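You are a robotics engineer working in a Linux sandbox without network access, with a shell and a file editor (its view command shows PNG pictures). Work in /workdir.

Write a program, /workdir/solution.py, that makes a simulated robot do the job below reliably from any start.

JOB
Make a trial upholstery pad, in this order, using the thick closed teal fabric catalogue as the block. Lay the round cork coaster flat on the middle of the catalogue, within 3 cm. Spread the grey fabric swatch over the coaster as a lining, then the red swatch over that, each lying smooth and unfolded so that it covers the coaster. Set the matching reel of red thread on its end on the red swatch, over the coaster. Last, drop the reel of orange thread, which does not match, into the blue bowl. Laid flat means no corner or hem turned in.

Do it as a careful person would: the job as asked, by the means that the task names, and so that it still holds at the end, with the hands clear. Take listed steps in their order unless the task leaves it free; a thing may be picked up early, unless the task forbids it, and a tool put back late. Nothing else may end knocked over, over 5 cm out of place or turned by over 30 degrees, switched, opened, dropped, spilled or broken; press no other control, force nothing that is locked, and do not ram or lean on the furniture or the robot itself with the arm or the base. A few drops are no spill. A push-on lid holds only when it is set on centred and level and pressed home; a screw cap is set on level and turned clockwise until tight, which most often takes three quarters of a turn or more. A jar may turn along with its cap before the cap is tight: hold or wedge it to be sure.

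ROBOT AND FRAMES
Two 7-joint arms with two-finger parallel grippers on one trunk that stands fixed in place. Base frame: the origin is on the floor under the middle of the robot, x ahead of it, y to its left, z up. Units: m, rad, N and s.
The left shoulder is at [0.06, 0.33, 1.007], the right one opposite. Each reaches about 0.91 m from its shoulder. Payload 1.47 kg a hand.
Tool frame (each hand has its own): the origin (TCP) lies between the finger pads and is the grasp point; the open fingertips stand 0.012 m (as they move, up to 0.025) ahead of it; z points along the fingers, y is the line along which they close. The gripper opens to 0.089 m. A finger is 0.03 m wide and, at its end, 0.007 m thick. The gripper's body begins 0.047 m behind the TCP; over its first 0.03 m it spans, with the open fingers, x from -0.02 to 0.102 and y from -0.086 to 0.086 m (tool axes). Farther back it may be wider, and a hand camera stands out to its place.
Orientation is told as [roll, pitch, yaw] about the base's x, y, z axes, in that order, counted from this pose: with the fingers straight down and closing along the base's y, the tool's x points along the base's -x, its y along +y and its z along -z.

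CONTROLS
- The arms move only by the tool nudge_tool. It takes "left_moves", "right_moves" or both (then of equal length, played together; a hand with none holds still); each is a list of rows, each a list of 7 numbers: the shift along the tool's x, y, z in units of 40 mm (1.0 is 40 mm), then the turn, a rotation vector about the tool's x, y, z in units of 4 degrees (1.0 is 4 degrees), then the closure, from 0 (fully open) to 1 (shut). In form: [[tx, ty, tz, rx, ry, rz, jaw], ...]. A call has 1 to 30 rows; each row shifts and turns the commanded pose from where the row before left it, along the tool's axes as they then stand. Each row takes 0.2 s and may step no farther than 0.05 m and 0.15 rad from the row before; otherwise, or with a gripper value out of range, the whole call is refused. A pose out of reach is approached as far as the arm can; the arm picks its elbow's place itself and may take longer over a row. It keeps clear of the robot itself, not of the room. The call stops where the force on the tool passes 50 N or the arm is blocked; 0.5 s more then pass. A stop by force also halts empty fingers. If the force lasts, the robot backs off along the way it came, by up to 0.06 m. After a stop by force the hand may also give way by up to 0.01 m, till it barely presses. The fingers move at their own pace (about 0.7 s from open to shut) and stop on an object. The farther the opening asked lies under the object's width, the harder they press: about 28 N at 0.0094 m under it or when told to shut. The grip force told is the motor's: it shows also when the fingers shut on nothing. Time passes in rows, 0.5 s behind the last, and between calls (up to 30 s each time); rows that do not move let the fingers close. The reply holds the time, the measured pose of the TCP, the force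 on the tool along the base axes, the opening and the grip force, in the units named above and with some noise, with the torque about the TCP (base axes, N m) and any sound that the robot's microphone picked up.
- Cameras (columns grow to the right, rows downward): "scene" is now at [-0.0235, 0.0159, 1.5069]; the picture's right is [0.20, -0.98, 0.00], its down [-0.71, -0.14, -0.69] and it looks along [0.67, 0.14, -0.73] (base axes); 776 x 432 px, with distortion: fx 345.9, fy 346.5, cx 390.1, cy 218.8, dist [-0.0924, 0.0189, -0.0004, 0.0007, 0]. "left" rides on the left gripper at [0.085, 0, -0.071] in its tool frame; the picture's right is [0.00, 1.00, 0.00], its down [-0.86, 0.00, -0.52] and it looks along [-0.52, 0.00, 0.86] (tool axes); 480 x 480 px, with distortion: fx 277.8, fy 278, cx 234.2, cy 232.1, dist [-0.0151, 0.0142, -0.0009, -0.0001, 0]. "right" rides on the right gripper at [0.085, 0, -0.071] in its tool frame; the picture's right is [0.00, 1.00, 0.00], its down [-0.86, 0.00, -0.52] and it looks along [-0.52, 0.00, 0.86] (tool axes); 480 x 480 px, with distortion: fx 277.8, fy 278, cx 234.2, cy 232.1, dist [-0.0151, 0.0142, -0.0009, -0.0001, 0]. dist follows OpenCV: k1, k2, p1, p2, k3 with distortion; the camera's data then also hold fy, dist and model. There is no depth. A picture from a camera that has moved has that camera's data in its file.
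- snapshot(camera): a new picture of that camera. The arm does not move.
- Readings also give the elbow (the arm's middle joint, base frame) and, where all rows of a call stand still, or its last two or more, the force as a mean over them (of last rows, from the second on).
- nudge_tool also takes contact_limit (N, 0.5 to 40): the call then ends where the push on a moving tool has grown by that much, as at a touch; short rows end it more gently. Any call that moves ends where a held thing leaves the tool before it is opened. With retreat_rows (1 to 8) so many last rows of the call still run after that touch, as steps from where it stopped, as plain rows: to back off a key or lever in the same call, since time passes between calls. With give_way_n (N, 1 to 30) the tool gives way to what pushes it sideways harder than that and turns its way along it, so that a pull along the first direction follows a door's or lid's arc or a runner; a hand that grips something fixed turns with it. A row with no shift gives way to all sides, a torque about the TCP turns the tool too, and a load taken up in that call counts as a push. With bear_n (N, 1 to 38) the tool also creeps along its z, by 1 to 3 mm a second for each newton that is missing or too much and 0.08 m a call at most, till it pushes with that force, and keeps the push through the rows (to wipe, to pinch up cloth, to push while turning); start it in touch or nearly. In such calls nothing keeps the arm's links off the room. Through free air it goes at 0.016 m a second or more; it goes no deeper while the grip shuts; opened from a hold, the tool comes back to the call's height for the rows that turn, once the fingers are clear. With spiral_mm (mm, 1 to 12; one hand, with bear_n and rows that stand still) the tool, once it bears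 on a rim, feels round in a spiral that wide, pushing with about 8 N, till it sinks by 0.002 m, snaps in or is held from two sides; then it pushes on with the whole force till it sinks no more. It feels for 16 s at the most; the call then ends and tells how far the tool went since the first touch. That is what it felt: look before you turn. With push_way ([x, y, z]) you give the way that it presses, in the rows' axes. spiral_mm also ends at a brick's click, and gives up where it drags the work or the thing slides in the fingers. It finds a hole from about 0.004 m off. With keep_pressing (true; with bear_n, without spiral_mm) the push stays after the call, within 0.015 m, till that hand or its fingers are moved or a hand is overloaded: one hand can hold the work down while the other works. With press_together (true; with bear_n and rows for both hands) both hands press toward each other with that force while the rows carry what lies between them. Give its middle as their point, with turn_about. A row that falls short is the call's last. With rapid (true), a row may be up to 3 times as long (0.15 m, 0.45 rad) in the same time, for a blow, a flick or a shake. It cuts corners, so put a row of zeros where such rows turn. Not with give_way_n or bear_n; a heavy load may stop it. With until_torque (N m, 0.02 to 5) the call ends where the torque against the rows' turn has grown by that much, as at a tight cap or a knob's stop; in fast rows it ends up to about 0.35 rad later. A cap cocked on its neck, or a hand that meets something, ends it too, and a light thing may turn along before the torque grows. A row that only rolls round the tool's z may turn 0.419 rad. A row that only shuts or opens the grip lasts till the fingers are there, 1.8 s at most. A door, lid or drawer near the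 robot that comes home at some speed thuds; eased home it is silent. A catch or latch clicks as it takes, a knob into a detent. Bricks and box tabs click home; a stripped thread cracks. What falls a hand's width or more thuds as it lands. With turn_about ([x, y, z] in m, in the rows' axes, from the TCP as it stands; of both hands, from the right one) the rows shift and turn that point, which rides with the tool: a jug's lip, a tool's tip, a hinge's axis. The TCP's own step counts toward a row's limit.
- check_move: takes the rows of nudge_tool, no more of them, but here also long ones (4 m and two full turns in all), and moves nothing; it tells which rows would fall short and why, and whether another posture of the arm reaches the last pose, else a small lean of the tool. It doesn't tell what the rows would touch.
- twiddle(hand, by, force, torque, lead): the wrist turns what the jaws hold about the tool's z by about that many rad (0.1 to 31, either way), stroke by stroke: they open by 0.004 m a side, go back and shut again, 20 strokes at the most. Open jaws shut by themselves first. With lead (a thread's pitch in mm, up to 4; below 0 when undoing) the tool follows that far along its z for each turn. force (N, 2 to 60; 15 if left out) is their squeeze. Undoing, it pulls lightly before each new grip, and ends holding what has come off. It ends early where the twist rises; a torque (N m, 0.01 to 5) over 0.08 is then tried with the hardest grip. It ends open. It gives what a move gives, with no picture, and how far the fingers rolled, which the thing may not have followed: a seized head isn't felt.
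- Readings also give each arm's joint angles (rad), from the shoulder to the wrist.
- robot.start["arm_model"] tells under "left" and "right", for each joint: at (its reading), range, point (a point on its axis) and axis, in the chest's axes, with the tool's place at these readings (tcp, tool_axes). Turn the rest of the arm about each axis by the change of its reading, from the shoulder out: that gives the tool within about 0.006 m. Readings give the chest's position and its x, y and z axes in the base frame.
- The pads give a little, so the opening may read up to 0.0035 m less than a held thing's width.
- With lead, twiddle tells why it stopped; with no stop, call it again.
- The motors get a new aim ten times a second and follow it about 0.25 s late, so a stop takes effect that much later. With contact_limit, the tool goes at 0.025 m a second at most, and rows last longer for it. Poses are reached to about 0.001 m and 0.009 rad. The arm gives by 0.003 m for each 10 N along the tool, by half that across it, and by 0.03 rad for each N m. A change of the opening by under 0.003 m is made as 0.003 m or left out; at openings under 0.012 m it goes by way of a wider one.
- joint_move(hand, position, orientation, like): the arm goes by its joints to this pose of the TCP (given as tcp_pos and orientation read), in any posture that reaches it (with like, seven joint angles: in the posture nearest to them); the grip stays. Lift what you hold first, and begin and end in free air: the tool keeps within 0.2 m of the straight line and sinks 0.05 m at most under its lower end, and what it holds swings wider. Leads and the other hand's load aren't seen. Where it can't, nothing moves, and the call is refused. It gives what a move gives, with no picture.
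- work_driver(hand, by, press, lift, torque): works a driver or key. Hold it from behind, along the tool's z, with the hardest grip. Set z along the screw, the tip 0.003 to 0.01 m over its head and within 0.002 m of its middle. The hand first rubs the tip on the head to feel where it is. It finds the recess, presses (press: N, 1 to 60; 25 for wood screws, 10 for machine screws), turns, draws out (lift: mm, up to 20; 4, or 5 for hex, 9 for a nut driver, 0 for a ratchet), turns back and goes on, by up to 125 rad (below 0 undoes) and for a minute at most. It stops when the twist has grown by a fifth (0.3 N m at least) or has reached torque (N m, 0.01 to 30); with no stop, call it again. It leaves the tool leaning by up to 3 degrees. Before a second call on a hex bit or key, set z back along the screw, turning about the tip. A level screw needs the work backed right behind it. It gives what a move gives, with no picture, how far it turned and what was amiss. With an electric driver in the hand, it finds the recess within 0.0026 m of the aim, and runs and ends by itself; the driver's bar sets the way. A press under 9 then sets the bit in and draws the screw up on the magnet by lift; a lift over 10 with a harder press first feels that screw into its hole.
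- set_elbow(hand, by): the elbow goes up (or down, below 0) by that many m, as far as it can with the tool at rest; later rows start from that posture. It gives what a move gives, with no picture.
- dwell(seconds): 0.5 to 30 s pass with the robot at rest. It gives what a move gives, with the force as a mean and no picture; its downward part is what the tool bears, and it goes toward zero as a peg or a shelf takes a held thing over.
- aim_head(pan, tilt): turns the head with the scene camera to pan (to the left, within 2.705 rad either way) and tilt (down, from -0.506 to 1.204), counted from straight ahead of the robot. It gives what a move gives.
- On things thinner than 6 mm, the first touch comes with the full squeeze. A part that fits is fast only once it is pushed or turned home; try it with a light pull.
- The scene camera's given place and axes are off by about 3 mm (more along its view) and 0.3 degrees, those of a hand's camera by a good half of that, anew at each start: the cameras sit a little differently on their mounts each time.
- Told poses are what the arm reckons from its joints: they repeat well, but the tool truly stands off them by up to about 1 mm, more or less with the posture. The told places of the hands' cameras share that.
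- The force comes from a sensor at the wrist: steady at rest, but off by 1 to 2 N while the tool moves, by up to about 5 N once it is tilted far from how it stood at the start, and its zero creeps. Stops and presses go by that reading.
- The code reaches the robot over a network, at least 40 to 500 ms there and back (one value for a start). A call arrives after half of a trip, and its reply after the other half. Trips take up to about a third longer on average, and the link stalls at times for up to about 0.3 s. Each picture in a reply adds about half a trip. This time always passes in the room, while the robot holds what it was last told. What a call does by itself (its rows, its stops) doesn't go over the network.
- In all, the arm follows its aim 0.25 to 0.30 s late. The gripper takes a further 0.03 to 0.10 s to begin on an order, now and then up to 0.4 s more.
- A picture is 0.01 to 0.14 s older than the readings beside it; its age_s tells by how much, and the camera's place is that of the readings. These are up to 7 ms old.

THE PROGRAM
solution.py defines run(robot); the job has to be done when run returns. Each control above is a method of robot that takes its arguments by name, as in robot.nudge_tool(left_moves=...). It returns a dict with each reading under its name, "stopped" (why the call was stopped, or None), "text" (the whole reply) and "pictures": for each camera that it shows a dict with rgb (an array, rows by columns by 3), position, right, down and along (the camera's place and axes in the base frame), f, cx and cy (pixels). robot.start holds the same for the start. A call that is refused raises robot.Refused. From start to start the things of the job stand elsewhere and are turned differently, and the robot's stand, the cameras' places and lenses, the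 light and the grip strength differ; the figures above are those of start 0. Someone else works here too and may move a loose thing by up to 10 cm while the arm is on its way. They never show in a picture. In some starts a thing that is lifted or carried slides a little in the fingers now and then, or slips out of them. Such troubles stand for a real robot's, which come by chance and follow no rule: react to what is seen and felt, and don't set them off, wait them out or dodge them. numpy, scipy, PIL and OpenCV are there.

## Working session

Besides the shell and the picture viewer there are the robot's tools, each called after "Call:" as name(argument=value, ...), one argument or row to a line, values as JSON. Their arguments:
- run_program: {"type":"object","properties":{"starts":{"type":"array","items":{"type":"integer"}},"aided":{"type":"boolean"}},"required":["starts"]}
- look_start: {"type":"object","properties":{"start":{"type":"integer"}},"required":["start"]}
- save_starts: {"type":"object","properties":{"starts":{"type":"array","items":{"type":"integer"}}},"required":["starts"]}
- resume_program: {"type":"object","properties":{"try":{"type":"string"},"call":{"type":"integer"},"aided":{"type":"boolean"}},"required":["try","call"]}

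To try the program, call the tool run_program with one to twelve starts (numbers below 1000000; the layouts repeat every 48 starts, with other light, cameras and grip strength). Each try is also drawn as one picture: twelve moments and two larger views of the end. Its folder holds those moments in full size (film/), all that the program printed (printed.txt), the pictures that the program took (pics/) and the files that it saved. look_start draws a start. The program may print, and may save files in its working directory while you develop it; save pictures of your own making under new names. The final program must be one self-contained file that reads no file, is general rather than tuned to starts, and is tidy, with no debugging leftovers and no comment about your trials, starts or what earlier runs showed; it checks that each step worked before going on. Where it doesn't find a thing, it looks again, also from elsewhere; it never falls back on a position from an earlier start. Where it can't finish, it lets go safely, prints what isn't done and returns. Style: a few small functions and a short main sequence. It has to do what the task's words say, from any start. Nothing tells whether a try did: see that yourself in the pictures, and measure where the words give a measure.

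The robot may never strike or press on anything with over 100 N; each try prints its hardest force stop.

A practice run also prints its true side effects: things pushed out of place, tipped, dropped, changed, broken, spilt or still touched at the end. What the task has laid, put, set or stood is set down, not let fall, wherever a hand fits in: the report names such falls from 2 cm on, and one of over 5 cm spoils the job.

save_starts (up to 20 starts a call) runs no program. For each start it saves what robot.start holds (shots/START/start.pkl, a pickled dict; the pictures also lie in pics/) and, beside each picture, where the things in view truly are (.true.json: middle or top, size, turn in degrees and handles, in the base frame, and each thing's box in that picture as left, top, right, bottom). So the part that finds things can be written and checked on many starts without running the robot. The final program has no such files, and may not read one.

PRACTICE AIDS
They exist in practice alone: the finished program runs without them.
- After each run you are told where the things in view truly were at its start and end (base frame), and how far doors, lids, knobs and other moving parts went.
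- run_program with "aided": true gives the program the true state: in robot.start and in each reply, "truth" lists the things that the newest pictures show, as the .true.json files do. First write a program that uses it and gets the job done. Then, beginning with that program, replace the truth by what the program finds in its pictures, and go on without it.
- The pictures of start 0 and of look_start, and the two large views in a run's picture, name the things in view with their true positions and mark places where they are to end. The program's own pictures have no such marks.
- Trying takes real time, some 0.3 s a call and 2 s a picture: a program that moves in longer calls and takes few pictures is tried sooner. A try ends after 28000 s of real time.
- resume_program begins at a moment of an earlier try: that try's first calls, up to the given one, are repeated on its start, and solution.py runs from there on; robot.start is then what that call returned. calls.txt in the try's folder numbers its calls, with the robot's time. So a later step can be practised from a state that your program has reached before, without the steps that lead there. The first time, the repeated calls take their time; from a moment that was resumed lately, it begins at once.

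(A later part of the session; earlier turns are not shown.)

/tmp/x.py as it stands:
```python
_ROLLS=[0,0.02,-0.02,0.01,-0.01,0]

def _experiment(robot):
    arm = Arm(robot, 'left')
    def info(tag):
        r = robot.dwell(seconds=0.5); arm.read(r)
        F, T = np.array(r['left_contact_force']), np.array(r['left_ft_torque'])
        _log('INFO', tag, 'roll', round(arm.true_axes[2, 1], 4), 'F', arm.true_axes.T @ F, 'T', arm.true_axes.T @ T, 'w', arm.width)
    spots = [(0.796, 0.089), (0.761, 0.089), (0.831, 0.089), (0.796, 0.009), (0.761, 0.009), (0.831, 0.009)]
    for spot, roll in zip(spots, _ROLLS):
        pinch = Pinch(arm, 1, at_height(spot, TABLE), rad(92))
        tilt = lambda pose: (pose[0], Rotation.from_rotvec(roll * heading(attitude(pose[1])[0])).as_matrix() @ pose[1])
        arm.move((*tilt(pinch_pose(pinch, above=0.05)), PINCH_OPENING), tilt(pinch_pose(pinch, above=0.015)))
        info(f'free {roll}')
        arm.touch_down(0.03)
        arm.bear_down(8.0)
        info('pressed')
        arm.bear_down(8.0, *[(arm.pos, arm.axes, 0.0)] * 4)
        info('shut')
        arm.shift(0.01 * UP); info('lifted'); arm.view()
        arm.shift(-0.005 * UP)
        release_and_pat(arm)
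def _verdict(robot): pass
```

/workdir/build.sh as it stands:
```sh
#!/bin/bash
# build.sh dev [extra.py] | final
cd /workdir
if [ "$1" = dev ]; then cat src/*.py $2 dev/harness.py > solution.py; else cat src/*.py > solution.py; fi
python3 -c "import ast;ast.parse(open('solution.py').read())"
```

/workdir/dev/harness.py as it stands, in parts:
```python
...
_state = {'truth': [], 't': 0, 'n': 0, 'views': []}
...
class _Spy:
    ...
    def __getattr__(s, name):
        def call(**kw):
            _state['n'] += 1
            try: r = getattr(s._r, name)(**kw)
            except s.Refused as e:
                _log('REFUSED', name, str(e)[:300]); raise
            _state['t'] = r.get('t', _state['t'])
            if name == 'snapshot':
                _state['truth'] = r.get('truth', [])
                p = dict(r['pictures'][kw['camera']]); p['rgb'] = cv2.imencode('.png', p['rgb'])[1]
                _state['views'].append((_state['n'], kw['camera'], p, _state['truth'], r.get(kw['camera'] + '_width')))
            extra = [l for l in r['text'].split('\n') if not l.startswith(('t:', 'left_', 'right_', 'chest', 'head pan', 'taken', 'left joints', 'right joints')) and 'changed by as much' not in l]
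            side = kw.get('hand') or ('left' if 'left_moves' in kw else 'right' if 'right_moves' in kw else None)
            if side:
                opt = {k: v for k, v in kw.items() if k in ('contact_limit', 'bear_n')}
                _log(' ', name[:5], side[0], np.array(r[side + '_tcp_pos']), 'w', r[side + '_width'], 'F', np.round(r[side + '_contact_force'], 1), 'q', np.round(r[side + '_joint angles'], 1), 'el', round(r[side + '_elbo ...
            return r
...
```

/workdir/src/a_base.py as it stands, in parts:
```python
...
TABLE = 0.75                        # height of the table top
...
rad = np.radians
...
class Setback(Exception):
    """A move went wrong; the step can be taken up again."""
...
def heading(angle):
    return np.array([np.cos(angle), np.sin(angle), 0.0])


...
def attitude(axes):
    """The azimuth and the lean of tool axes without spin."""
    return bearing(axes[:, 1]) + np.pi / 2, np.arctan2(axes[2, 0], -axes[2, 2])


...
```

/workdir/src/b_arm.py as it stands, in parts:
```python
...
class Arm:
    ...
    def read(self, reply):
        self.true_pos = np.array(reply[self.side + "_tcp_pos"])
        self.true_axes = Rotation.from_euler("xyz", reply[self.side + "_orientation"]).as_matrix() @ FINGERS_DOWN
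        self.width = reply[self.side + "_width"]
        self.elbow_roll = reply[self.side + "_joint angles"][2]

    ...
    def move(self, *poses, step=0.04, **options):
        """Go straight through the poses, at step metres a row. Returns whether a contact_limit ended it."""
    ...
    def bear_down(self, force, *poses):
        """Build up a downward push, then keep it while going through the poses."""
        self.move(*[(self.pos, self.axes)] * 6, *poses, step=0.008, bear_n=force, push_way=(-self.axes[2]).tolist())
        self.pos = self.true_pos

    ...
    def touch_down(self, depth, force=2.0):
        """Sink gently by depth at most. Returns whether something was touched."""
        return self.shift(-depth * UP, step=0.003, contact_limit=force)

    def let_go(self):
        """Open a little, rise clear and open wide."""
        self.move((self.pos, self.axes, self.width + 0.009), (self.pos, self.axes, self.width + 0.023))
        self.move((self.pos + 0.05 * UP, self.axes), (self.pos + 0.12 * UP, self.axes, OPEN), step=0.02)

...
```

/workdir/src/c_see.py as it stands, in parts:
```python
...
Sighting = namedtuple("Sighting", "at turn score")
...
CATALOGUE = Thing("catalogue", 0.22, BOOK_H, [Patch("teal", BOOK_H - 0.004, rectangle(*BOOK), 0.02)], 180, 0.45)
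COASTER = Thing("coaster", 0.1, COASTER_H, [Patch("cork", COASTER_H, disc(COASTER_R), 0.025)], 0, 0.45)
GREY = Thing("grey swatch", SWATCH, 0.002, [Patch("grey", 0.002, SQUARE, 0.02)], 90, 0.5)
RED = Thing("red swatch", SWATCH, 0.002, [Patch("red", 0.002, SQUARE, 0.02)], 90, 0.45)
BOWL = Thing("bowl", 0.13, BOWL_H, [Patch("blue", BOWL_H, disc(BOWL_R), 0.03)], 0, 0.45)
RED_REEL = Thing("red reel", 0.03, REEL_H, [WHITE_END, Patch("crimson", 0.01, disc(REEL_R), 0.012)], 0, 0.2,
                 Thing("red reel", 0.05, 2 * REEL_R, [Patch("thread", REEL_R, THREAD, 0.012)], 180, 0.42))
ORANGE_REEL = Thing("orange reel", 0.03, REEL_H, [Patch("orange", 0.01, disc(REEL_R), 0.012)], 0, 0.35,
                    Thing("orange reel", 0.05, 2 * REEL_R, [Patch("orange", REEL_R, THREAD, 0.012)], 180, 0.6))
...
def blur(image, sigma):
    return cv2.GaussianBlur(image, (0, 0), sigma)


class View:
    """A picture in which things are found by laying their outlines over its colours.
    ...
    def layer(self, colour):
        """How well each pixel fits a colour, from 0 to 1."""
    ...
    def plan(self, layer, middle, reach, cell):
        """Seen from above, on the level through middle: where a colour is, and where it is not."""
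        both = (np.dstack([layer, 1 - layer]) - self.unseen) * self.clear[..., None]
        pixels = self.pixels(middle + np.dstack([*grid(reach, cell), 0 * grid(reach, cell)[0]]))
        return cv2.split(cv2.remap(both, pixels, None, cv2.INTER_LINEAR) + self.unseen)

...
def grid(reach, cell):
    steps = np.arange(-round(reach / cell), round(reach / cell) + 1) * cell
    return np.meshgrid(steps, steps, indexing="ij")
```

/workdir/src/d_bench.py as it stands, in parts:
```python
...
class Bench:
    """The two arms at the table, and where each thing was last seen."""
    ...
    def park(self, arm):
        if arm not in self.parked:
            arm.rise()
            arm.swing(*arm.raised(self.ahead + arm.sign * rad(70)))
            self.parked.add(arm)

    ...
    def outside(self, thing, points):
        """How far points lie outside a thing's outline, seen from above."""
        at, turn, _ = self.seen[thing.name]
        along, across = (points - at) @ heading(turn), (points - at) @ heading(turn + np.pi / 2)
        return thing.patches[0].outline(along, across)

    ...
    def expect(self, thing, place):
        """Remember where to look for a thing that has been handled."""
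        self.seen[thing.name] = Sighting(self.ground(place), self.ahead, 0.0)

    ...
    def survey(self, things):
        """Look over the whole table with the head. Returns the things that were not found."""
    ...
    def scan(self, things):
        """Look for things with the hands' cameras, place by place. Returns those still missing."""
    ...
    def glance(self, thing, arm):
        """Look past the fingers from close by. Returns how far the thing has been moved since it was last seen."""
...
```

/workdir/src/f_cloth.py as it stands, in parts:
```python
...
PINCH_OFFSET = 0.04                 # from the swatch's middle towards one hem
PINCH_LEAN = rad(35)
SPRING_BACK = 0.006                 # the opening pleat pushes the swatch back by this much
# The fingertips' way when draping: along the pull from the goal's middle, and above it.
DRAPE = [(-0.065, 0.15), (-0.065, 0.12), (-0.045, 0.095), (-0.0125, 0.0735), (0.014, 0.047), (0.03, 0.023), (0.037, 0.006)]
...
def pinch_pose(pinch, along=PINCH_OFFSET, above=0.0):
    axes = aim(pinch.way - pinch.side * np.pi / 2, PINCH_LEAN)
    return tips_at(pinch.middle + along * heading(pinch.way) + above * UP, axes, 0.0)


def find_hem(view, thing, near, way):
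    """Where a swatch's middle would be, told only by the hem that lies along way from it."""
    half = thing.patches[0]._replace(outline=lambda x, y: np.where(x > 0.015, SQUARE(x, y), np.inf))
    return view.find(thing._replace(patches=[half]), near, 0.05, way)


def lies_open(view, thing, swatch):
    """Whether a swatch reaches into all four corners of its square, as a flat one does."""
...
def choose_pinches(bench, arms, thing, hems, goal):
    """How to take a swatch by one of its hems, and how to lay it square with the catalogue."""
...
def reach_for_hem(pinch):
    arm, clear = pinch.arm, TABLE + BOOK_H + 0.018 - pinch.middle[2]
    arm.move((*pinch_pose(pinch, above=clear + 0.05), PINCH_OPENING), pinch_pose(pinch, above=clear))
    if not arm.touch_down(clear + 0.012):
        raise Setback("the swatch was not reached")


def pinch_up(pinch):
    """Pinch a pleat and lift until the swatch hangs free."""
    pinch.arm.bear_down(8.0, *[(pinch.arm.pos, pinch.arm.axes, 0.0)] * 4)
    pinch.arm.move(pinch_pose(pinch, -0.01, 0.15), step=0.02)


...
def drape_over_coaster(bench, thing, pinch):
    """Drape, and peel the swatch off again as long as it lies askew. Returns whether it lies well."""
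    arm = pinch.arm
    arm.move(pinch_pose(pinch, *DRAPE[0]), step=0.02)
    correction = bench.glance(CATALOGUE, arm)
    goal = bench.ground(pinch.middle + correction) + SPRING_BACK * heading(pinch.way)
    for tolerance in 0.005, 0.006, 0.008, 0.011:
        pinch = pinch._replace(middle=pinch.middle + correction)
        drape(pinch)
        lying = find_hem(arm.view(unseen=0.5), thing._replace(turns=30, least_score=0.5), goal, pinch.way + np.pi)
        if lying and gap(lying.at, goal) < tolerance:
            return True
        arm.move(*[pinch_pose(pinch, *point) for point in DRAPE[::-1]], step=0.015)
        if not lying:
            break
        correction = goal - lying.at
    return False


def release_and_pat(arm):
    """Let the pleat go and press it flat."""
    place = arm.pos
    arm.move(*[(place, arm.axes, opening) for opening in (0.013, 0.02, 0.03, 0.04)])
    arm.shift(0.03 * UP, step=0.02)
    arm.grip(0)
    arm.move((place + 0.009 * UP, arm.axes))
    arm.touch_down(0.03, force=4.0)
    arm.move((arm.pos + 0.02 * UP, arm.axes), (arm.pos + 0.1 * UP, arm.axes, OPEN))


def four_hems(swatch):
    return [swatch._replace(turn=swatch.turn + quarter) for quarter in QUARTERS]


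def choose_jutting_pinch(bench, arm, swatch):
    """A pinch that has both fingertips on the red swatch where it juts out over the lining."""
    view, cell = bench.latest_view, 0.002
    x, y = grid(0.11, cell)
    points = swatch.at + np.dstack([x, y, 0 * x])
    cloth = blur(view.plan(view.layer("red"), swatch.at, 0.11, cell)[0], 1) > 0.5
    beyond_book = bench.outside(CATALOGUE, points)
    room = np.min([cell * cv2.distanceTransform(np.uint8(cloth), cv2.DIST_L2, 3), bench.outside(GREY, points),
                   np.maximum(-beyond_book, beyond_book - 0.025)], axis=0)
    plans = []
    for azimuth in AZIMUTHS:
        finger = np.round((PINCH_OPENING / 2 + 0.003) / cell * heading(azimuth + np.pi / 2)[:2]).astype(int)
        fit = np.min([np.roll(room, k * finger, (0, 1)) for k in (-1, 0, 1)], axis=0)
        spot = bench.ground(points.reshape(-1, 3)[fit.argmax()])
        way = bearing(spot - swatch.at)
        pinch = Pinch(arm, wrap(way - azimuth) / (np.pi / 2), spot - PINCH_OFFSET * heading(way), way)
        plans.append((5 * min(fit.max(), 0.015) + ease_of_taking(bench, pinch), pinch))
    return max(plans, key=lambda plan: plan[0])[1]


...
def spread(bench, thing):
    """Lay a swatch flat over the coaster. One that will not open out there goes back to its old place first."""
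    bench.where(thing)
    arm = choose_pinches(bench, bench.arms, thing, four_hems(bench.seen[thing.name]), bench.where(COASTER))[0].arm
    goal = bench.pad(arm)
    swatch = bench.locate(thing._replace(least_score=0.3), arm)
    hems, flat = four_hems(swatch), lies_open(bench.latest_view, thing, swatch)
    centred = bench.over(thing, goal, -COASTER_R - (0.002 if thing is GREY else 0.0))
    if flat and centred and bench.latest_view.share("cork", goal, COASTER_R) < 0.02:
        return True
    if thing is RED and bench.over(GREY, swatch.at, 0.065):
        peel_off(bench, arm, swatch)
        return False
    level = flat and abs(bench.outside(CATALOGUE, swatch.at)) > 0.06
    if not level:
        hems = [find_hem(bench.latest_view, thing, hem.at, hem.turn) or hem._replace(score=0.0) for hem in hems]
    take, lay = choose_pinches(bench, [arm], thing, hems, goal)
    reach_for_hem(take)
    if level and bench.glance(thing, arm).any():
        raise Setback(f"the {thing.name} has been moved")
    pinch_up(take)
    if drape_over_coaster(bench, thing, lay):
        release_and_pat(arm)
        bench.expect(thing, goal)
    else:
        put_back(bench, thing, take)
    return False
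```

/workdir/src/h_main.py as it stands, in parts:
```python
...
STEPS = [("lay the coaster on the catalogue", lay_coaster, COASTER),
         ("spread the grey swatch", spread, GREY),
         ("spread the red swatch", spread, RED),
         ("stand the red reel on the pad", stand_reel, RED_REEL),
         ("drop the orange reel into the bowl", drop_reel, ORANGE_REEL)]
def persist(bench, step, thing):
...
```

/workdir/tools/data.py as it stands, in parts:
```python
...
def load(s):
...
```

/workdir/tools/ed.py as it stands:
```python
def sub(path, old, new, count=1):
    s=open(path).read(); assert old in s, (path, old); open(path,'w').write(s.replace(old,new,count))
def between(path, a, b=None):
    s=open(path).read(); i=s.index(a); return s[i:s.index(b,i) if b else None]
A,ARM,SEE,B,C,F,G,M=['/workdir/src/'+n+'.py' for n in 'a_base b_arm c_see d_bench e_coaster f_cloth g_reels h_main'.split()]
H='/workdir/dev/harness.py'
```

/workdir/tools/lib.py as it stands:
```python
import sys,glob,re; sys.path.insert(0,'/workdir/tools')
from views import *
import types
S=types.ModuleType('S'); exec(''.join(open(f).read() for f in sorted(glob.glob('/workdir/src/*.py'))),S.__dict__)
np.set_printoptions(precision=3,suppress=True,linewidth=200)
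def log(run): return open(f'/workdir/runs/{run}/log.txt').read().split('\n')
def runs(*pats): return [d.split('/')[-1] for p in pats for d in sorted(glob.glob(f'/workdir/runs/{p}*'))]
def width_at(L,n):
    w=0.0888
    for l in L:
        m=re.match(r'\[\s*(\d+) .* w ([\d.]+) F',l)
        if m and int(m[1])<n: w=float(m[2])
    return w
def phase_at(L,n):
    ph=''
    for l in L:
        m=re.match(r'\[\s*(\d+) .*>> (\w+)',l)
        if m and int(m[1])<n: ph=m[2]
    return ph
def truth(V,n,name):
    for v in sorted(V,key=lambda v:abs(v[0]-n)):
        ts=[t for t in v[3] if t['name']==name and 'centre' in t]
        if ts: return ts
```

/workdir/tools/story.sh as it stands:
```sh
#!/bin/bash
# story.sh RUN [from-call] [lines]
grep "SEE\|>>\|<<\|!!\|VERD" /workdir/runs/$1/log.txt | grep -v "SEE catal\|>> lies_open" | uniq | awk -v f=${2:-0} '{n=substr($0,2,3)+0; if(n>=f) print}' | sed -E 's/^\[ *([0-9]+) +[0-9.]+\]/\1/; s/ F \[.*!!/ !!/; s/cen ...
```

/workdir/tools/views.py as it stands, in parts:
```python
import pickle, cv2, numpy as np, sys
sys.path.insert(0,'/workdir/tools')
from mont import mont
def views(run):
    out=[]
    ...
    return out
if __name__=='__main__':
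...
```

View /workdir/view/t.jpg

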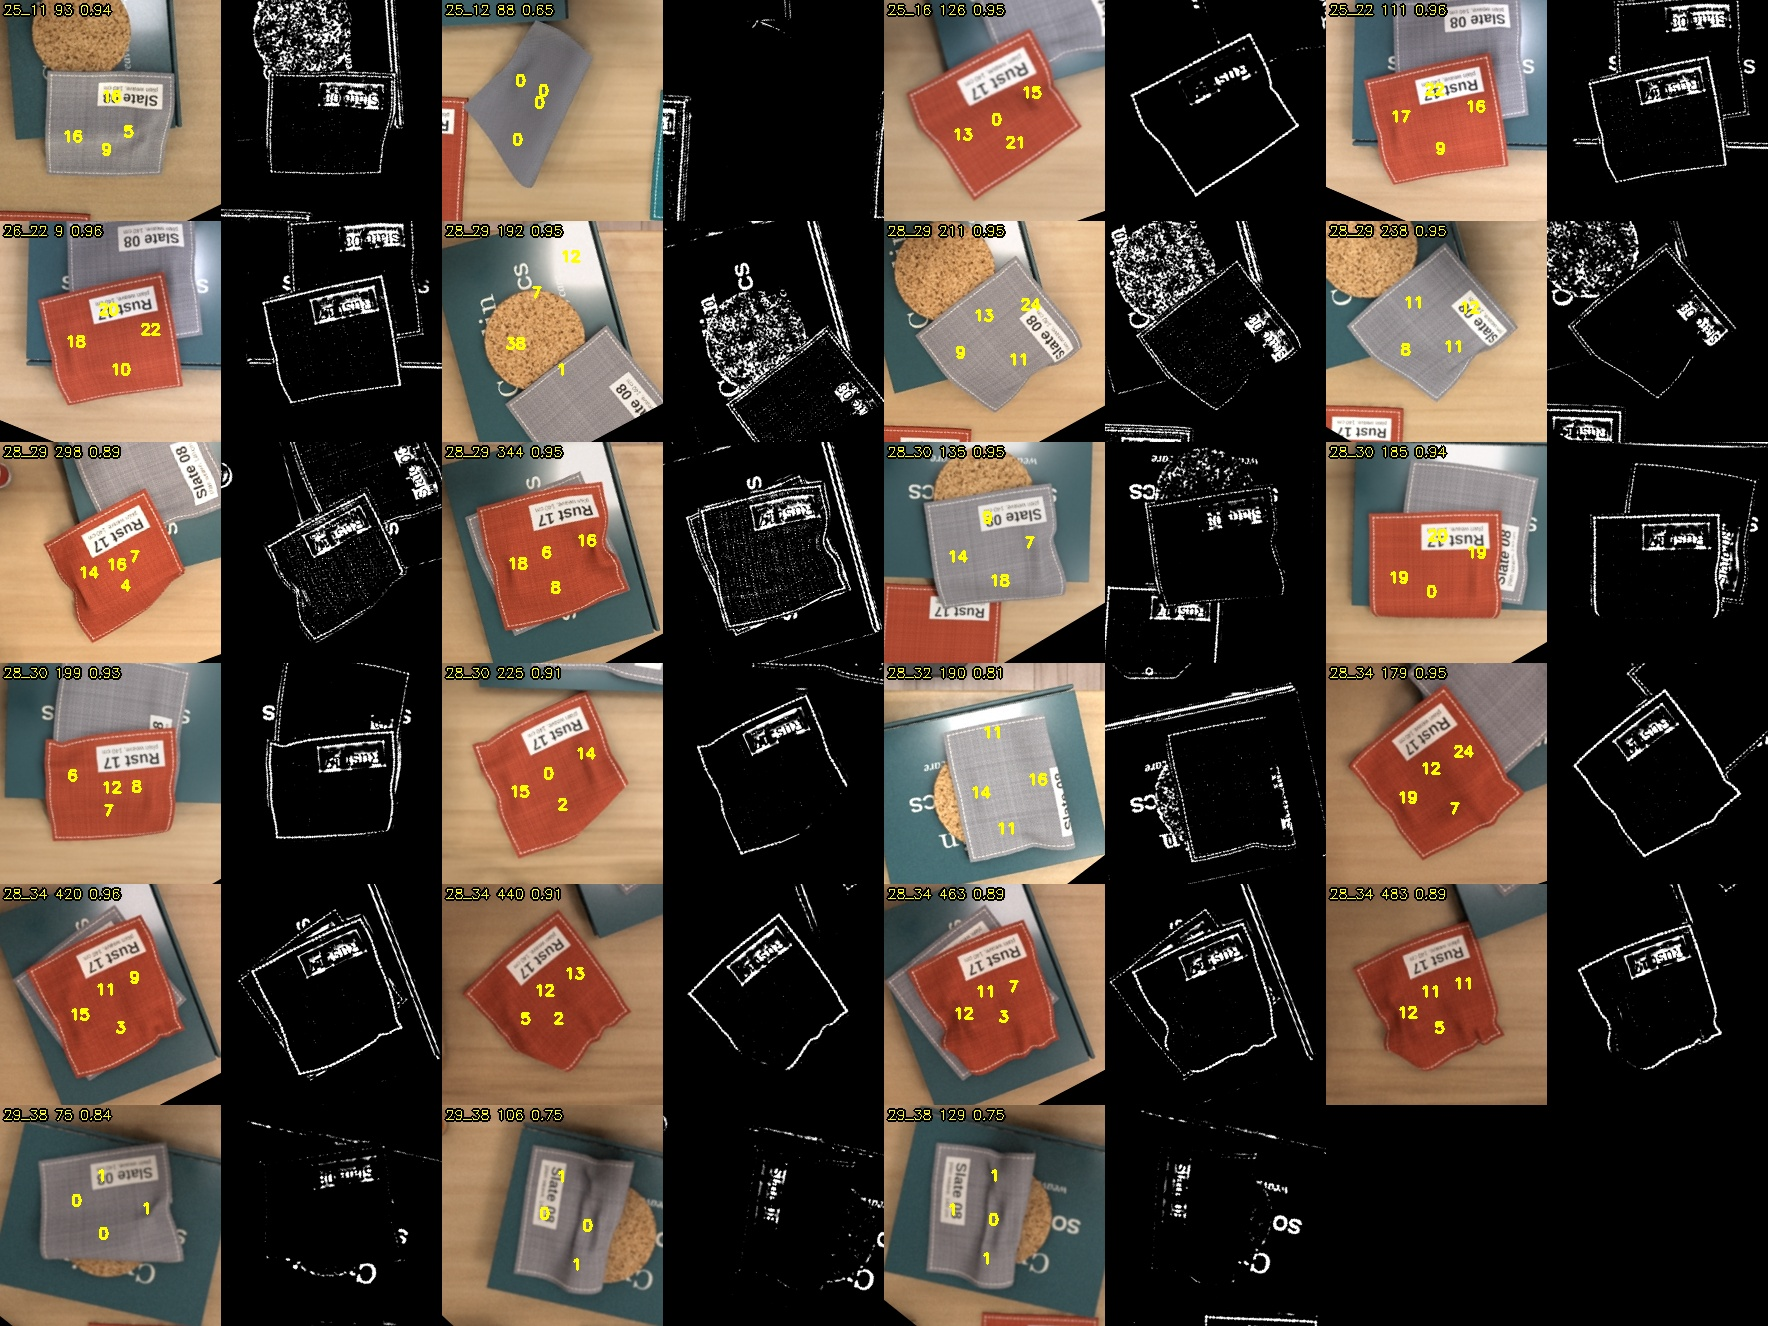

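```bash
cd /workdir && cp -r src /tmp/src_v3 && cat > /tmp/d4.py <<'P'
import sys; sys.path.insert(0,'/workdir/tools')
from lib import *
import pickle
C=pickle.load(open('/tmp/drapes.pkl','rb'))
rows=[]
for run,n,v,col,score,at,turn,o,top,k in C:
    if score<0.5: continue
    view=S.View(v[2],v[4],0.5)
    x,y=S.grid(0.1,0.001)
    c,_=view.plan(view.layer(col),at+0.002*S.UP,0.1,0.001)
    along=[x*np.cos(w)+y*np.sin(w) for w in turn+S.QUARTERS]
    cloth=S.blur(c*(np.max(along,axis=0)<0.065),2)>0.45
    tips=[round(float(((along[k]+along[k-1])[cloth]).max()*1000)) for k in range(4)]
    side=[round(float(c[(np.max(along,axis=0)<0.065)&(along[k]>0.045)&(along[0]>-0.02)].mean()),2) for k in (1,3)]
    rows.append((min(tips[:2]),run,n,col,o,k,tips,side))
for r in sorted(rows)[:48]: print(*r)
print(sorted(min(r[-1]) for r in rows if r[1]!='029_start38')[:20]); print([min(r[-1]) for r in rows if r[1]=='029_start38'])
P
python3 /tmp/d4.py
```

```text
85 029_start38 422 grey 0.53 2 [85, 126, 97, 128] [0.68, 0.13]
86 029_start38 324 grey 0.56 1 [86, 127, 68, 77] [0.78, 0.14]
86 029_start38 418 grey 0.54 1 [86, 127, 59, 128] [0.71, 0.12]
89 029_start38 305 grey 0.59 2 [89, 125, 96, 128] [0.75, 0.13]
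89 029_start38 395 grey 0.55 1 [89, 127, 63, 128] [0.73, 0.09]
89 029_start38 399 grey 0.53 2 [89, 125, 93, 127] [0.67, 0.06]
90 029_start38 236 grey 0.61 2 [90, 124, 94, 129] [0.74, 0.17]
90 029_start38 349 grey 0.56 1 [90, 126, 69, 127] [0.78, 0.15]
91 029_start38 84 grey 0.53 1 [91, 128, 61, 128] [0.7, 0.1]
91 029_start38 232 grey 0.62 1 [91, 127, 68, 128] [0.8, 0.2]
91 029_start38 278 grey 0.57 1 [91, 127, 66, 128] [0.77, 0.14]
93 029_start38 88 grey 0.59 2 [93, 127, 103, 124] [0.84, 0.11]
93 029_start38 184 grey 0.6 1 [93, 126, 68, 128] [0.81, 0.12]
94 029_start38 188 grey 0.59 2 [94, 123, 94, 129] [0.73, 0.1]
94 029_start38 301 grey 0.59 1 [94, 127, 67, 128] [0.77, 0.11]
95 029_start38 165 grey 0.6 2 [95, 123, 95, 128] [0.78, 0.07]
96 029_start38 259 grey 0.59 2 [96, 125, 94, 128] [0.73, 0.17]
97 029_start38 92 grey 0.64 3 [97, 127, 102, 127] [0.91, 0.13]
97 029_start38 142 grey 0.6 2 [97, 125, 95, 128] [0.79, 0.11]
98 029_start38 65 grey 0.75 3 [124, 98, 96, 77] [0.02, 0.67]
98 029_start38 211 grey 0.59 2 [98, 125, 95, 128] [0.74, 0.16]
98 029_start38 255 grey 0.59 1 [98, 126, 66, 128] [0.75, 0.16]
99 023_start8 99 red 0.96 2 [122, 99, 93, 121] [0.01, 0.93]
99 028_start30 234 red 0.85 1 [121, 99, 87, 112] [0.08, 0.87]
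99 029_start36 85 red 0.96 1 [123, 99, 92, 121] [0.0, 0.94]
99 029_start38 61 grey 0.77 2 [121, 99, 98, 81] [0.0, 0.68]
99 029_start38 161 grey 0.61 1 [99, 126, 68, 128] [0.8, 0.09]
99 029_start38 207 grey 0.59 1 [99, 127, 67, 128] [0.74, 0.17]
100 029_start38 138 grey 0.61 1 [100, 126, 68, 129] [0.78, 0.08]
101 023_start8 95 red 0.96 1 [121, 101, 95, 120] [0.01, 0.9]
101 025_start11 142 red 0.9 1 [124, 101, 93, 109] [0.13, 0.9]
101 025_start11 146 red 0.89 2 [124, 101, 86, 109] [0.12, 0.9]
101 028_start30 238 red 0.86 2 [118, 101, 88, 113] [0.07, 0.89]
101 029_start38 119 grey 0.59 2 [101, 125, 92, 128] [0.83, 0.11]
101 029_start38 282 grey 0.57 2 [101, 124, 98, 128] [0.75, 0.21]
101 029_start46 86 red 0.96 1 [125, 101, 93, 124] [0.01, 0.95]
102 023_start6 95 red 0.94 2 [124, 102, 93, 123] [0.0, 0.94]
102 028_start34 406 red 0.86 1 [120, 102, 79, 107] [0.01, 0.88]
102 029_start38 115 grey 0.59 1 [102, 126, 69, 128] [0.86, 0.13]
103 020_start20 105 red 0.95 1 [123, 103, 96, 122] [0.01, 0.95]
103 023_start4 93 red 1.0 2 [125, 103, 84, 121] [0.06, 0.93]
104 020_start14 88 red 1.0 1 [124, 104, 91, 116] [0.02, 0.93]
104 020_start20 109 red 0.96 2 [125, 104, 99, 126] [0.01, 0.93]
104 023_start4 89 red 0.92 1 [124, 104, 88, 121] [0.05, 0.89]
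104 023_start6 91 red 1.0 1 [123, 104, 94, 124] [0.0, 0.92]
104 028_start34 410 red 1.0 2 [123, 104, 78, 110] [0.0, 0.9]
104 029_start65 95 red 0.93 1 [104, 124, 114, 59] [0.88, 0.0]
105 020_start7 91 red 0.89 2 [123, 105, 89, 120] [0.11, 0.94]
[0.0, 0.0, 0.0, 0.0, 0.0, 0.0, 0.0, 0.01, 0.01, 0.01, 0.01, 0.01, 0.01, 0.01, 0.02, 0.02, 0.02, 0.02, 0.03, 0.03]
[0.19, 0.0, 0.02, 0.1, 0.11, 0.13, 0.13, 0.11, 0.08, 0.11, 0.09, 0.07, 0.12, 0.1, 0.17, 0.16, 0.2, 0.17, 0.16, 0.17, 0.14, 0.21, 0.11, 0.13, 0.14, 0.24, 0.15, 0.26, 0.16, 0.15, 0.09, 0.06, 0.12, 0.13]
```

```bash
cd /workdir && cat >> /tmp/d4.py <<'P'
print('-----')
for r in sorted(rows,key=lambda r:max(r[-1])):
    if max(r[-1])<0.88 and not (r[1]=='029_start38' and r[2]>70): print(r[1:])
P
python3 /tmp/d4.py | sed -n '/-----/,$p'
```

```text
-----
('023_start31', 116, 'red', 1.0, 3, [117, 125, 123, 55], [0.35, 0.43])
('023_start31', 112, 'red', 1.0, 2, [114, 125, 123, 53], [0.32, 0.45])
('029_start38', 57, 'grey', 0.85, 1, [112, 112, 88, 91], [0.19, 0.58])
('027_start25', 63, 'grey', 0.97, 2, [122, 113, 99, 75], [0.63, 0.59])
('029_start38', 65, 'grey', 0.75, 3, [124, 98, 96, 77], [0.02, 0.67])
('029_start38', 61, 'grey', 0.77, 2, [121, 99, 98, 81], [0.0, 0.68])
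('027_start25', 59, 'grey', 0.97, 1, [123, 118, 103, 71], [0.74, 0.61])
('020_start3', 61, 'grey', 0.97, 2, [127, 122, 109, 112], [0.8, 0.55])
('028_start34', 383, 'grey', 0.9, 2, [124, 121, 108, 128], [0.83, 0.46])
('023_start9', 87, 'red', 0.92, 1, [122, 121, 113, 107], [0.85, 0.42])
('027_start24', 92, 'red', 1.0, 1, [122, 122, 97, 121], [0.14, 0.86])
('028_start34', 212, 'red', 1.0, 2, [116, 117, 79, 105], [0.08, 0.86])
('020_start7', 87, 'red', 0.9, 1, [122, 108, 92, 119], [0.14, 0.87])
('023_start31', 143, 'red', 1.0, 2, [126, 125, 109, 113], [0.45, 0.87])
('028_start30', 234, 'red', 0.85, 1, [121, 99, 87, 112], [0.08, 0.87])
('028_start34', 208, 'red', 1.0, 1, [116, 113, 79, 106], [0.08, 0.87])
('028_start34', 251, 'red', 0.9, 1, [116, 113, 80, 106], [0.07, 0.87])
```

```bash
cd /workdir && python3 - <<'P'
import sys; sys.path.insert(0,'tools')
from ed import *
sub(ARM,'''        self.elbow_roll =''','''        self.torque = np.array(reply[self.side + "_ft_torque"])
        self.elbow_roll =''')
sub(ARM,'''    def let_go(self):''','''    def press_evenly(self, depth, force):
        """Touch down and push, rolling the hand until both fingertips bear alike."""
        idle, way = self.torque, heading(attitude(self.axes)[0])
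        if not self.touch_down(depth):
            raise Setback("the fingers found nothing to press on")
        for _ in range(5):
            self.bear_down(force)
            tipping = (self.torque - idle) @ way
            if abs(tipping) < 0.005 * force:
                break
            self.move((self.pos, Rotation.from_rotvec(0.15 * tipping * way).as_matrix() @ self.axes))

    def let_go(self):''')
sub(F,'''    if not arm.touch_down(clear + 0.012):
        raise Setback("the swatch was not reached")
''','''    arm.press_evenly(clear + 0.012, PINCH_FORCE)
''')
sub(F,'''    pinch.arm.bear_down(8.0, *[(pinch.arm.pos, pinch.arm.axes, 0.0)] * 4)
    pinch.arm.move(pinch_pose(pinch, -0.01, 0.15), step=0.02)
''','''    arm = pinch.arm
    arm.bear_down(PINCH_FORCE, *[(arm.pos, arm.axes, 0.0)] * 4)
    if arm.width < 0.0014:
        raise Setback("too little cloth was pinched")
    arm.move(pinch_pose(pinch, -0.01, 0.15), step=0.02)
''')
sub(F,'''PINCH_LEAN = rad(35)
''','''PINCH_LEAN = rad(35)
PINCH_FORCE = 8.0
''')
sub(F,between(F,'''    level = flat and''','''        release_and_pat(arm)
        bench.expect(thing, goal)'''),'''    level = flat and abs(bench.outside(CATALOGUE, swatch.at)) > 0.06
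    hems = four_hems(swatch) if level else true_hems(bench.latest_view, thing, swatch)
    take, lay = choose_pinches(bench, [arm], thing, hems, goal)
    reach_for_hem(take)
    if level and bench.glance(thing, arm).any():
        raise Setback(f"the {thing.name} has been moved")
    pinch_up(take)
    falls_open = flat or take.way == hems[0].turn or take.middle[2] == TABLE
    if falls_open and drape_over_coaster(bench, thing, lay):
''')
sub(F,'''    hems, flat = four_hems(swatch), lies_open(bench.latest_view, thing, swatch)
''','''    flat = lies_open(bench.latest_view, thing, swatch)
''')
sub(F,'''def choose_jutting_pinch(''','''def true_hems(view, thing, swatch):
    """The hems of a swatch that is not flat, the clearest first, without the opposite one, which may be a fold."""
    hems = [find_hem(view, thing, hem.at, hem.turn) or hem._replace(score=0.0) for hem in four_hems(swatch)]
    clearest = np.argmax([hem.score for hem in hems])
    return [hems[clearest - k] for k in (0, 1, 3)]


def choose_jutting_pinch(''')
sub(H,"opt = {k: v for k, v in kw.items() if k in ('contact_limit', 'bear_n')}","opt = {k: v for k, v in kw.items() if k in ('contact_limit', 'bear_n')}\n                if opt or _state.get('phase') == 'reach_for_hem': opt['T'] = np.array(r[side + '_ft_torque'])")
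P
cat dev/x6.py; sed -n '/^def spread/,$p' src/f_cloth.py
```

```text
def _experiment(robot):
    """go on from a moment at which the red swatch has dropped on the lining"""
    bench = Bench(robot)
    for arm in bench.arms: arm.let_go() if arm.pos[2] < 1.05 else None
    bench.scan(bench.survey([CATALOGUE, RED_REEL, ORANGE_REEL, BOWL]))
    book = bench.seen['catalogue']
    bench.expect(COASTER, book.at); bench.expect(RED, book.at + [0.05, -0.02, 0])
    bench.seen[GREY.name] = Sighting(np.array(_GREY[:2] + [0.778]), rad(_GREY[2]), 1)
    bench.first_seen[RED.name] = Sighting(np.array(_RED + [0.75]), 0, 1); bench.first_seen[GREY.name] = Sighting(np.array(_RED + [0.75]) + [0, 0.16, 0], 0, 1)
    for _, step, thing in STEPS[2:]: persist(bench, step, thing)
    for arm in bench.arms: bench.park(arm)
def spread(bench, thing):
    """Lay a swatch flat over the coaster. One that will not open out there goes back to its old place first."""
    bench.where(thing)
    arm = choose_pinches(bench, bench.arms, thing, four_hems(bench.seen[thing.name]), bench.where(COASTER))[0].arm
    goal = bench.pad(arm)
    swatch = bench.locate(thing._replace(least_score=0.3), arm)
    flat = lies_open(bench.latest_view, thing, swatch)
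    centred = bench.over(thing, goal, -COASTER_R - (0.002 if thing is GREY else 0.0))
    if flat and centred and bench.latest_view.share("cork", goal, COASTER_R) < 0.02:
        return True
    if thing is RED and bench.over(GREY, swatch.at, 0.065):
        peel_off(bench, arm, swatch)
        return False
    level = flat and abs(bench.outside(CATALOGUE, swatch.at)) > 0.06
    hems = four_hems(swatch) if level else true_hems(bench.latest_view, thing, swatch)
    take, lay = choose_pinches(bench, [arm], thing, hems, goal)
    reach_for_hem(take)
    if level and bench.glance(thing, arm).any():
        raise Setback(f"the {thing.name} has been moved")
    pinch_up(take)
    falls_open = flat or take.way == hems[0].turn or take.middle[2] == TABLE
    if falls_open and drape_over_coaster(bench, thing, lay):
        release_and_pat(arm)
        bench.expect(thing, goal)
    else:
        put_back(bench, thing, take)
    return False
```

```bash
cd /workdir && cat > dev/x8.py <<'P'

def _experiment(robot):
    """go on from the grey swatch's step"""
    bench = Bench(robot)
    bench.scan(bench.survey([CATALOGUE, RED, RED_REEL, ORANGE_REEL, BOWL]))
    T = _state['truth']
    book = [t for t in T if t['name'] == 'fabric catalogue'][0]['centre']
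    bench.expect(COASTER, np.array(book)); bench.coaster_offset = np.array(_OFFSET + [0])
    bench.expect(GREY, np.array(_GREY))
    bench.first_seen[GREY.name] = Sighting(bench.seen[RED.name].at + [0, 0.16, 0], 0, 1)
    for _, step, thing in STEPS[1:_LAST]: persist(bench, step, thing)
    for arm in bench.arms: bench.park(arm)
P
(echo "_OFFSET=[0.002,-0.008]; _GREY=[0.6,-0.1]; _LAST=2"; cat dev/x8.py) > /tmp/x.py; ./build.sh dev /tmp/x.py
```

```text
(no output)
```

Call:
resume_program(
  try="029_start38",
  call=75,
  aided=true,
)

```text
start 38: the program ran to its end; ended at 170 s after 7 calls; force stops 0; side effects: none; picture: runs/031_start38/film.png
truly, at the start (base frame, m): coaster middle [0.549, 0.273, 0.753], turned -179.0 degrees; fabric catalogue middle [0.611, -0.1, 0.764], turned -102.0 degrees; fabric swatch middle [0.796, 0.089, 0.751], its own corners [[0.729, 0.153, 0.751], [0.733, 0.024, 0.751], [0.862, 0.026, 0.751], [0.858, 0.155, 0.751]], 100% lying open; coaster top [0.549, 0.273, 0.756], turned -179.0 degrees; fabric swatch middle [0.796, -0.071, 0.751], its own corners [[0.734, -0.003, 0.752], [0.728, -0.132, 0.751], [0.857, -0.139, 0.751], [0.863, -0.01, 0.751]], 100% lying open; thread spool middle [0.455, -0.384, 0.771], turned -57.0 degrees; thread spool middle [0.504, -0.294, 0.771], turned 36.0 degrees; slop bowl middle [0.566, -0.558, 0.793], turned 100.0 degrees; fabric catalogue cover middle [0.614, -0.101, 0.776], turned to -0.0 degrees (shut 0.0, open 178.0); spare sofa leg middle [0.8, -0.26, 0.879], turned -86.0 degrees
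truly, at the end (base frame, m): coaster middle [0.613, -0.105, 0.781], turned -136.0 degrees; fabric catalogue middle [0.611, -0.1, 0.764], turned -102.0 degrees; fabric swatch middle [0.597, -0.102, 0.788], its own corners [[0.53, -0.047, 0.779], [0.549, -0.175, 0.779], [0.614, -0.154, 0.785], [0.644, -0.03, 0.789]], 84% lying open; coaster top [0.613, -0.105, 0.784], turned -136.0 degrees; fabric swatch middle [0.796, -0.071, 0.751], its own corners [[0.734, -0.003, 0.752], [0.728, -0.132, 0.751], [0.857, -0.139, 0.751], [0.863, -0.01, 0.751]], 100% lying open; thread spool middle [0.455, -0.384, 0.771], turned -57.0 degrees; thread spool middle [0.504, -0.294, 0.771], turned 36.0 degrees; slop bowl middle [0.566, -0.558, 0.793], turned 100.0 degrees
truly, parts that move: fabric catalogue cover turns from 0 (shut) to 178 (open) degrees: -0 at the start, -0 to -0 on the way, -0 at the end; sewing drawer slides from 0 (shut) to 320 (open) mm: 0 at the start, 0 to 0 on the way, 0 at the end; sticky lint roll turns from 0 (shut) to 360 (open) degrees: -0 at the start, -0 to -0 on the way, -0 at the end; dial turns from 0 (shut) to 355 (open) degrees: 0 at the start, 0 to 0 on the way, 0 at the end
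n.py", line 428, in ground
    return at_height(point, TABLE + BOOK_H * self.over(CATALOGUE, point))
                                             ~~~~~~~~~^^^^^^^^^^^^^^^^^^
  File "solution.py", line 424, in over
    return thing.name in self.seen and self.outside(thing, point) < margin
                                       ~~~~~~~~~~~~^^^^^^^^^^^^^^
  File "solution.py", line 420, in outside
    along, across = (points - at) @ heading(turn), (points - at) @ heading(turn + np.pi / 2)
                     ~~~~~~~^~~~
ValueError: operands could not be broadcast together with shapes (2,) (3,)
```

Call:
resume_program(
  try="029_start38",
  call=106,
  aided=true,
)

```text
start 38: the program ran to its end; ended at 238 s after 7 calls; force stops 0; side effects: none; picture: runs/032_start38/film.png
truly, at the start (base frame, m): coaster middle [0.549, 0.273, 0.753], turned -179.0 degrees; fabric catalogue middle [0.611, -0.1, 0.764], turned -102.0 degrees; fabric swatch middle [0.796, 0.089, 0.751], its own corners [[0.729, 0.153, 0.751], [0.733, 0.024, 0.751], [0.862, 0.026, 0.751], [0.858, 0.155, 0.751]], 100% lying open; coaster top [0.549, 0.273, 0.756], turned -179.0 degrees; fabric swatch middle [0.796, -0.071, 0.751], its own corners [[0.734, -0.003, 0.752], [0.728, -0.132, 0.751], [0.857, -0.139, 0.751], [0.863, -0.01, 0.751]], 100% lying open; thread spool middle [0.455, -0.384, 0.771], turned -57.0 degrees; thread spool middle [0.504, -0.294, 0.771], turned 36.0 degrees; slop bowl middle [0.566, -0.558, 0.793], turned 100.0 degrees; fabric catalogue cover middle [0.614, -0.101, 0.776], turned to -0.0 degrees (shut 0.0, open 178.0); spare sofa leg middle [0.8, -0.26, 0.879], turned -86.0 degrees
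truly, at the end (base frame, m): coaster middle [0.613, -0.105, 0.781], turned -136.0 degrees; fabric catalogue middle [0.611, -0.1, 0.764], turned -102.0 degrees; fabric swatch middle [0.598, -0.133, 0.789], its own corners [[0.527, -0.178, 0.779], [0.655, -0.197, 0.779], [0.649, -0.134, 0.786], [0.54, -0.079, 0.789]], 75% lying open; coaster top [0.613, -0.105, 0.784], turned -136.0 degrees; fabric swatch middle [0.796, -0.071, 0.751], its own corners [[0.734, -0.003, 0.752], [0.728, -0.132, 0.751], [0.857, -0.139, 0.751], [0.863, -0.01, 0.751]], 100% lying open; thread spool middle [0.455, -0.384, 0.771], turned -57.0 degrees; thread spool middle [0.504, -0.294, 0.771], turned 36.0 degrees; slop bowl middle [0.566, -0.558, 0.793], turned 100.0 degrees
truly, parts that move: fabric catalogue cover turns from 0 (shut) to 178 (open) degrees: -0 at the start, -0 to -0 on the way, -0 at the end; sewing drawer slides from 0 (shut) to 320 (open) mm: 0 at the start, 0 to 0 on the way, 0 at the end
n.py", line 428, in ground
    return at_height(point, TABLE + BOOK_H * self.over(CATALOGUE, point))
                                             ~~~~~~~~~^^^^^^^^^^^^^^^^^^
  File "solution.py", line 424, in over
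    return thing.name in self.seen and self.outside(thing, point) < margin
                                       ~~~~~~~~~~~~^^^^^^^^^^^^^^
  File "solution.py", line 420, in outside
    along, across = (points - at) @ heading(turn), (points - at) @ heading(turn + np.pi / 2)
                     ~~~~~~~^~~~
ValueError: operands could not be broadcast together with shapes (2,) (3,)
```

```bash
cd /workdir && (echo "_OFFSET=[0.002,-0.005]; _GREY=[0.6,-0.1,0]; _LAST=2"; cat dev/x8.py) > /tmp/x.py; ./build.sh dev /tmp/x.py
```

```text
(no output)
```

Call:
resume_program(
  try="029_start38",
  call=75,
  aided=true,
)

```text
start 38: the program ran to its end; ended at 246 s after 47 calls; force stops 0; side effects: none; picture: runs/033_start38/film.png
truly, at the start (base frame, m): coaster middle [0.549, 0.273, 0.753], turned -179.0 degrees; fabric catalogue middle [0.611, -0.1, 0.764], turned -102.0 degrees; fabric swatch middle [0.796, 0.089, 0.751], its own corners [[0.729, 0.153, 0.751], [0.733, 0.024, 0.751], [0.862, 0.026, 0.751], [0.858, 0.155, 0.751]], 100% lying open; coaster top [0.549, 0.273, 0.756], turned -179.0 degrees; fabric swatch middle [0.796, -0.071, 0.751], its own corners [[0.734, -0.003, 0.752], [0.728, -0.132, 0.751], [0.857, -0.139, 0.751], [0.863, -0.01, 0.751]], 100% lying open; thread spool middle [0.455, -0.384, 0.771], turned -57.0 degrees; thread spool middle [0.504, -0.294, 0.771], turned 36.0 degrees; slop bowl middle [0.566, -0.558, 0.793], turned 100.0 degrees; fabric catalogue cover middle [0.614, -0.101, 0.776], turned to -0.0 degrees (shut 0.0, open 178.0); spare sofa leg middle [0.8, -0.26, 0.879], turned -86.0 degrees
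truly, at the end (base frame, m): coaster middle [0.637, -0.109, 0.781], turned -143.0 degrees; fabric catalogue middle [0.611, -0.1, 0.764], turned -102.0 degrees; fabric swatch middle [0.609, -0.105, 0.783], its own corners [[0.528, -0.148, 0.779], [0.653, -0.183, 0.78], [0.686, -0.06, 0.779], [0.563, -0.029, 0.779]], 100% lying open; coaster top [0.637, -0.109, 0.784], turned -143.0 degrees; fabric swatch middle [0.796, -0.071, 0.751], its own corners [[0.734, -0.003, 0.752], [0.728, -0.132, 0.751], [0.857, -0.139, 0.751], [0.863, -0.01, 0.751]], 100% lying open; thread spool middle [0.455, -0.384, 0.771], turned -57.0 degrees; thread spool middle [0.504, -0.294, 0.771], turned 36.0 degrees; slop bowl middle [0.566, -0.558, 0.793], turned 100.0 degrees
truly, parts that move: fabric catalogue cover turns from 0 (shut) to 178 (open) degrees: -0 at the start, -0 to -0 on the way, -0 at the end; sewing drawer slides from 0 (shut) to 320 (open) mm: 0 at the start, 0 to 0 on the way, 0 at the end
```

```bash
cd /workdir && tools/story.sh 033_start38 0 70; grep "bear_n" runs/033_start38/log.txt | cut -c1-60,110-200 | head -20
```

```text
5 SEE red swatch 0.70 ok [ 0.796 -0.067  0.75 ] -3 err [-0.  4.] [0.796, -0.071, 0.751] o1.0 t0.752
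5 SEE red reel 0.53 ok [ 0.455 -0.382  0.75 ] -8 err [-0.  2.] [0.455, -0.384, 0.771] tilt=0
5 SEE orange reel 0.73 ok [ 0.503 -0.292  0.75 ] -8 err [-1.  2.] [0.504, -0.294, 0.771] tilt=0
5 SEE bowl 0.86 ok [ 0.565 -0.555  0.75 ] -8 err [-1.  3.] [0.566, -0.558, 0.793] tilt=0
5 >> persist grey swatch
10 SEE grey swatch 0.69 ok [ 0.602 -0.103  0.778] 9 err [ 5. -1.] [0.597, -0.102, 0.788] o0.84 t0.804
10 << lies_open False
10 SEE grey swatch 0.84 ok [ 0.582 -0.105  0.778] -1 err [-15.  -3.] [0.597, -0.102, 0.788] o0.84 t0.804
10 SEE grey swatch 0.80 ok [ 0.602 -0.103  0.778] 99 err [ 5. -1.] [0.597, -0.102, 0.788] o0.84 t0.804
10 SEE grey swatch 0.95 ok [ 0.602 -0.103  0.778] 188 err [ 5. -1.] [0.597, -0.102, 0.788] o0.84 t0.804
10 SEE grey swatch 0.67 ok [ 0.607 -0.108  0.778] 271 err [10. -6.] [0.597, -0.102, 0.788] o0.84 t0.804
10 >> reach_for_hem 
15 >> pinch_up 
16 << RAISED pinch_up Setback('too little cloth was pinched')
22 SEE grey swatch 0.91 ok [ 0.595 -0.105  0.778] 8 err [ 2. -2.] [0.593, -0.103, 0.783] o1.0 t0.79
22 << lies_open True
22 >> reach_for_hem 
26 SEE grey swatch 0.58 ok [ 0.597 -0.105  0.778] 7 err [ 1. -1.] [0.596, -0.104, 0.782] o1.0 t0.787
26 >> pinch_up 
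28 >> drape_over_coaster 
30 >> drape 
33 SEE grey swatch 0.68 ok [ 0.61  -0.101  0.778] 254 err [1. 2.] [0.609, -0.103, 0.786] o0.91 t0.801
33 << drape_over_coaster True
33 >> release_and_pat 
43 SEE grey swatch 0.90 ok [ 0.61  -0.106  0.778] -16 err [ 1. -1.] [0.609, -0.105, 0.783] o1.0 t0.789
43 << lies_open True
47 VERDICT BAD coaster 28 | margin -15 open 1.0 top 0.789 | reel 228 tilt 0 | bowl 206 | setbacks 1 slips 0 drapes 1 pinches 2
[ 13  182.2]   nudge l [ 0.565 -0.107  0.814] w 0.0272 F [ 1.4] el 1.2 {'bear_n': 8.0, 'T': array([ 0.  ,  0.05, -0.06])} 
[ 15  185.2]   nudge l [ 0.564 -0.107  0.81 ] w 0.0281 F [ 1.4] el 1.2 {'bear_n': 8.0, 'T': array([ 0.  ,  0.12, -0.06])} 
[ 16  188.4]   nudge l [ 0.563 -0.107  0.808] w 0.0 F [ 0.3  el 1.2 {'bear_n': 8.0, 'T': array([-0.04,  0.17, -0.05])} 
[ 25  203.8]   nudge l [ 0.636 -0.099  0.815] w 0.0269 F [0. el 1.16 {'bear_n': 8.0, 'T': array([-0.01,  0.12, -0.05])} 
[ 27  211.9]   nudge l [ 0.636 -0.099  0.815] w 0.0027 F [0. el 1.16 {'bear_n': 8.0, 'T': array([-0.01,  0.14, -0.04])} 
```

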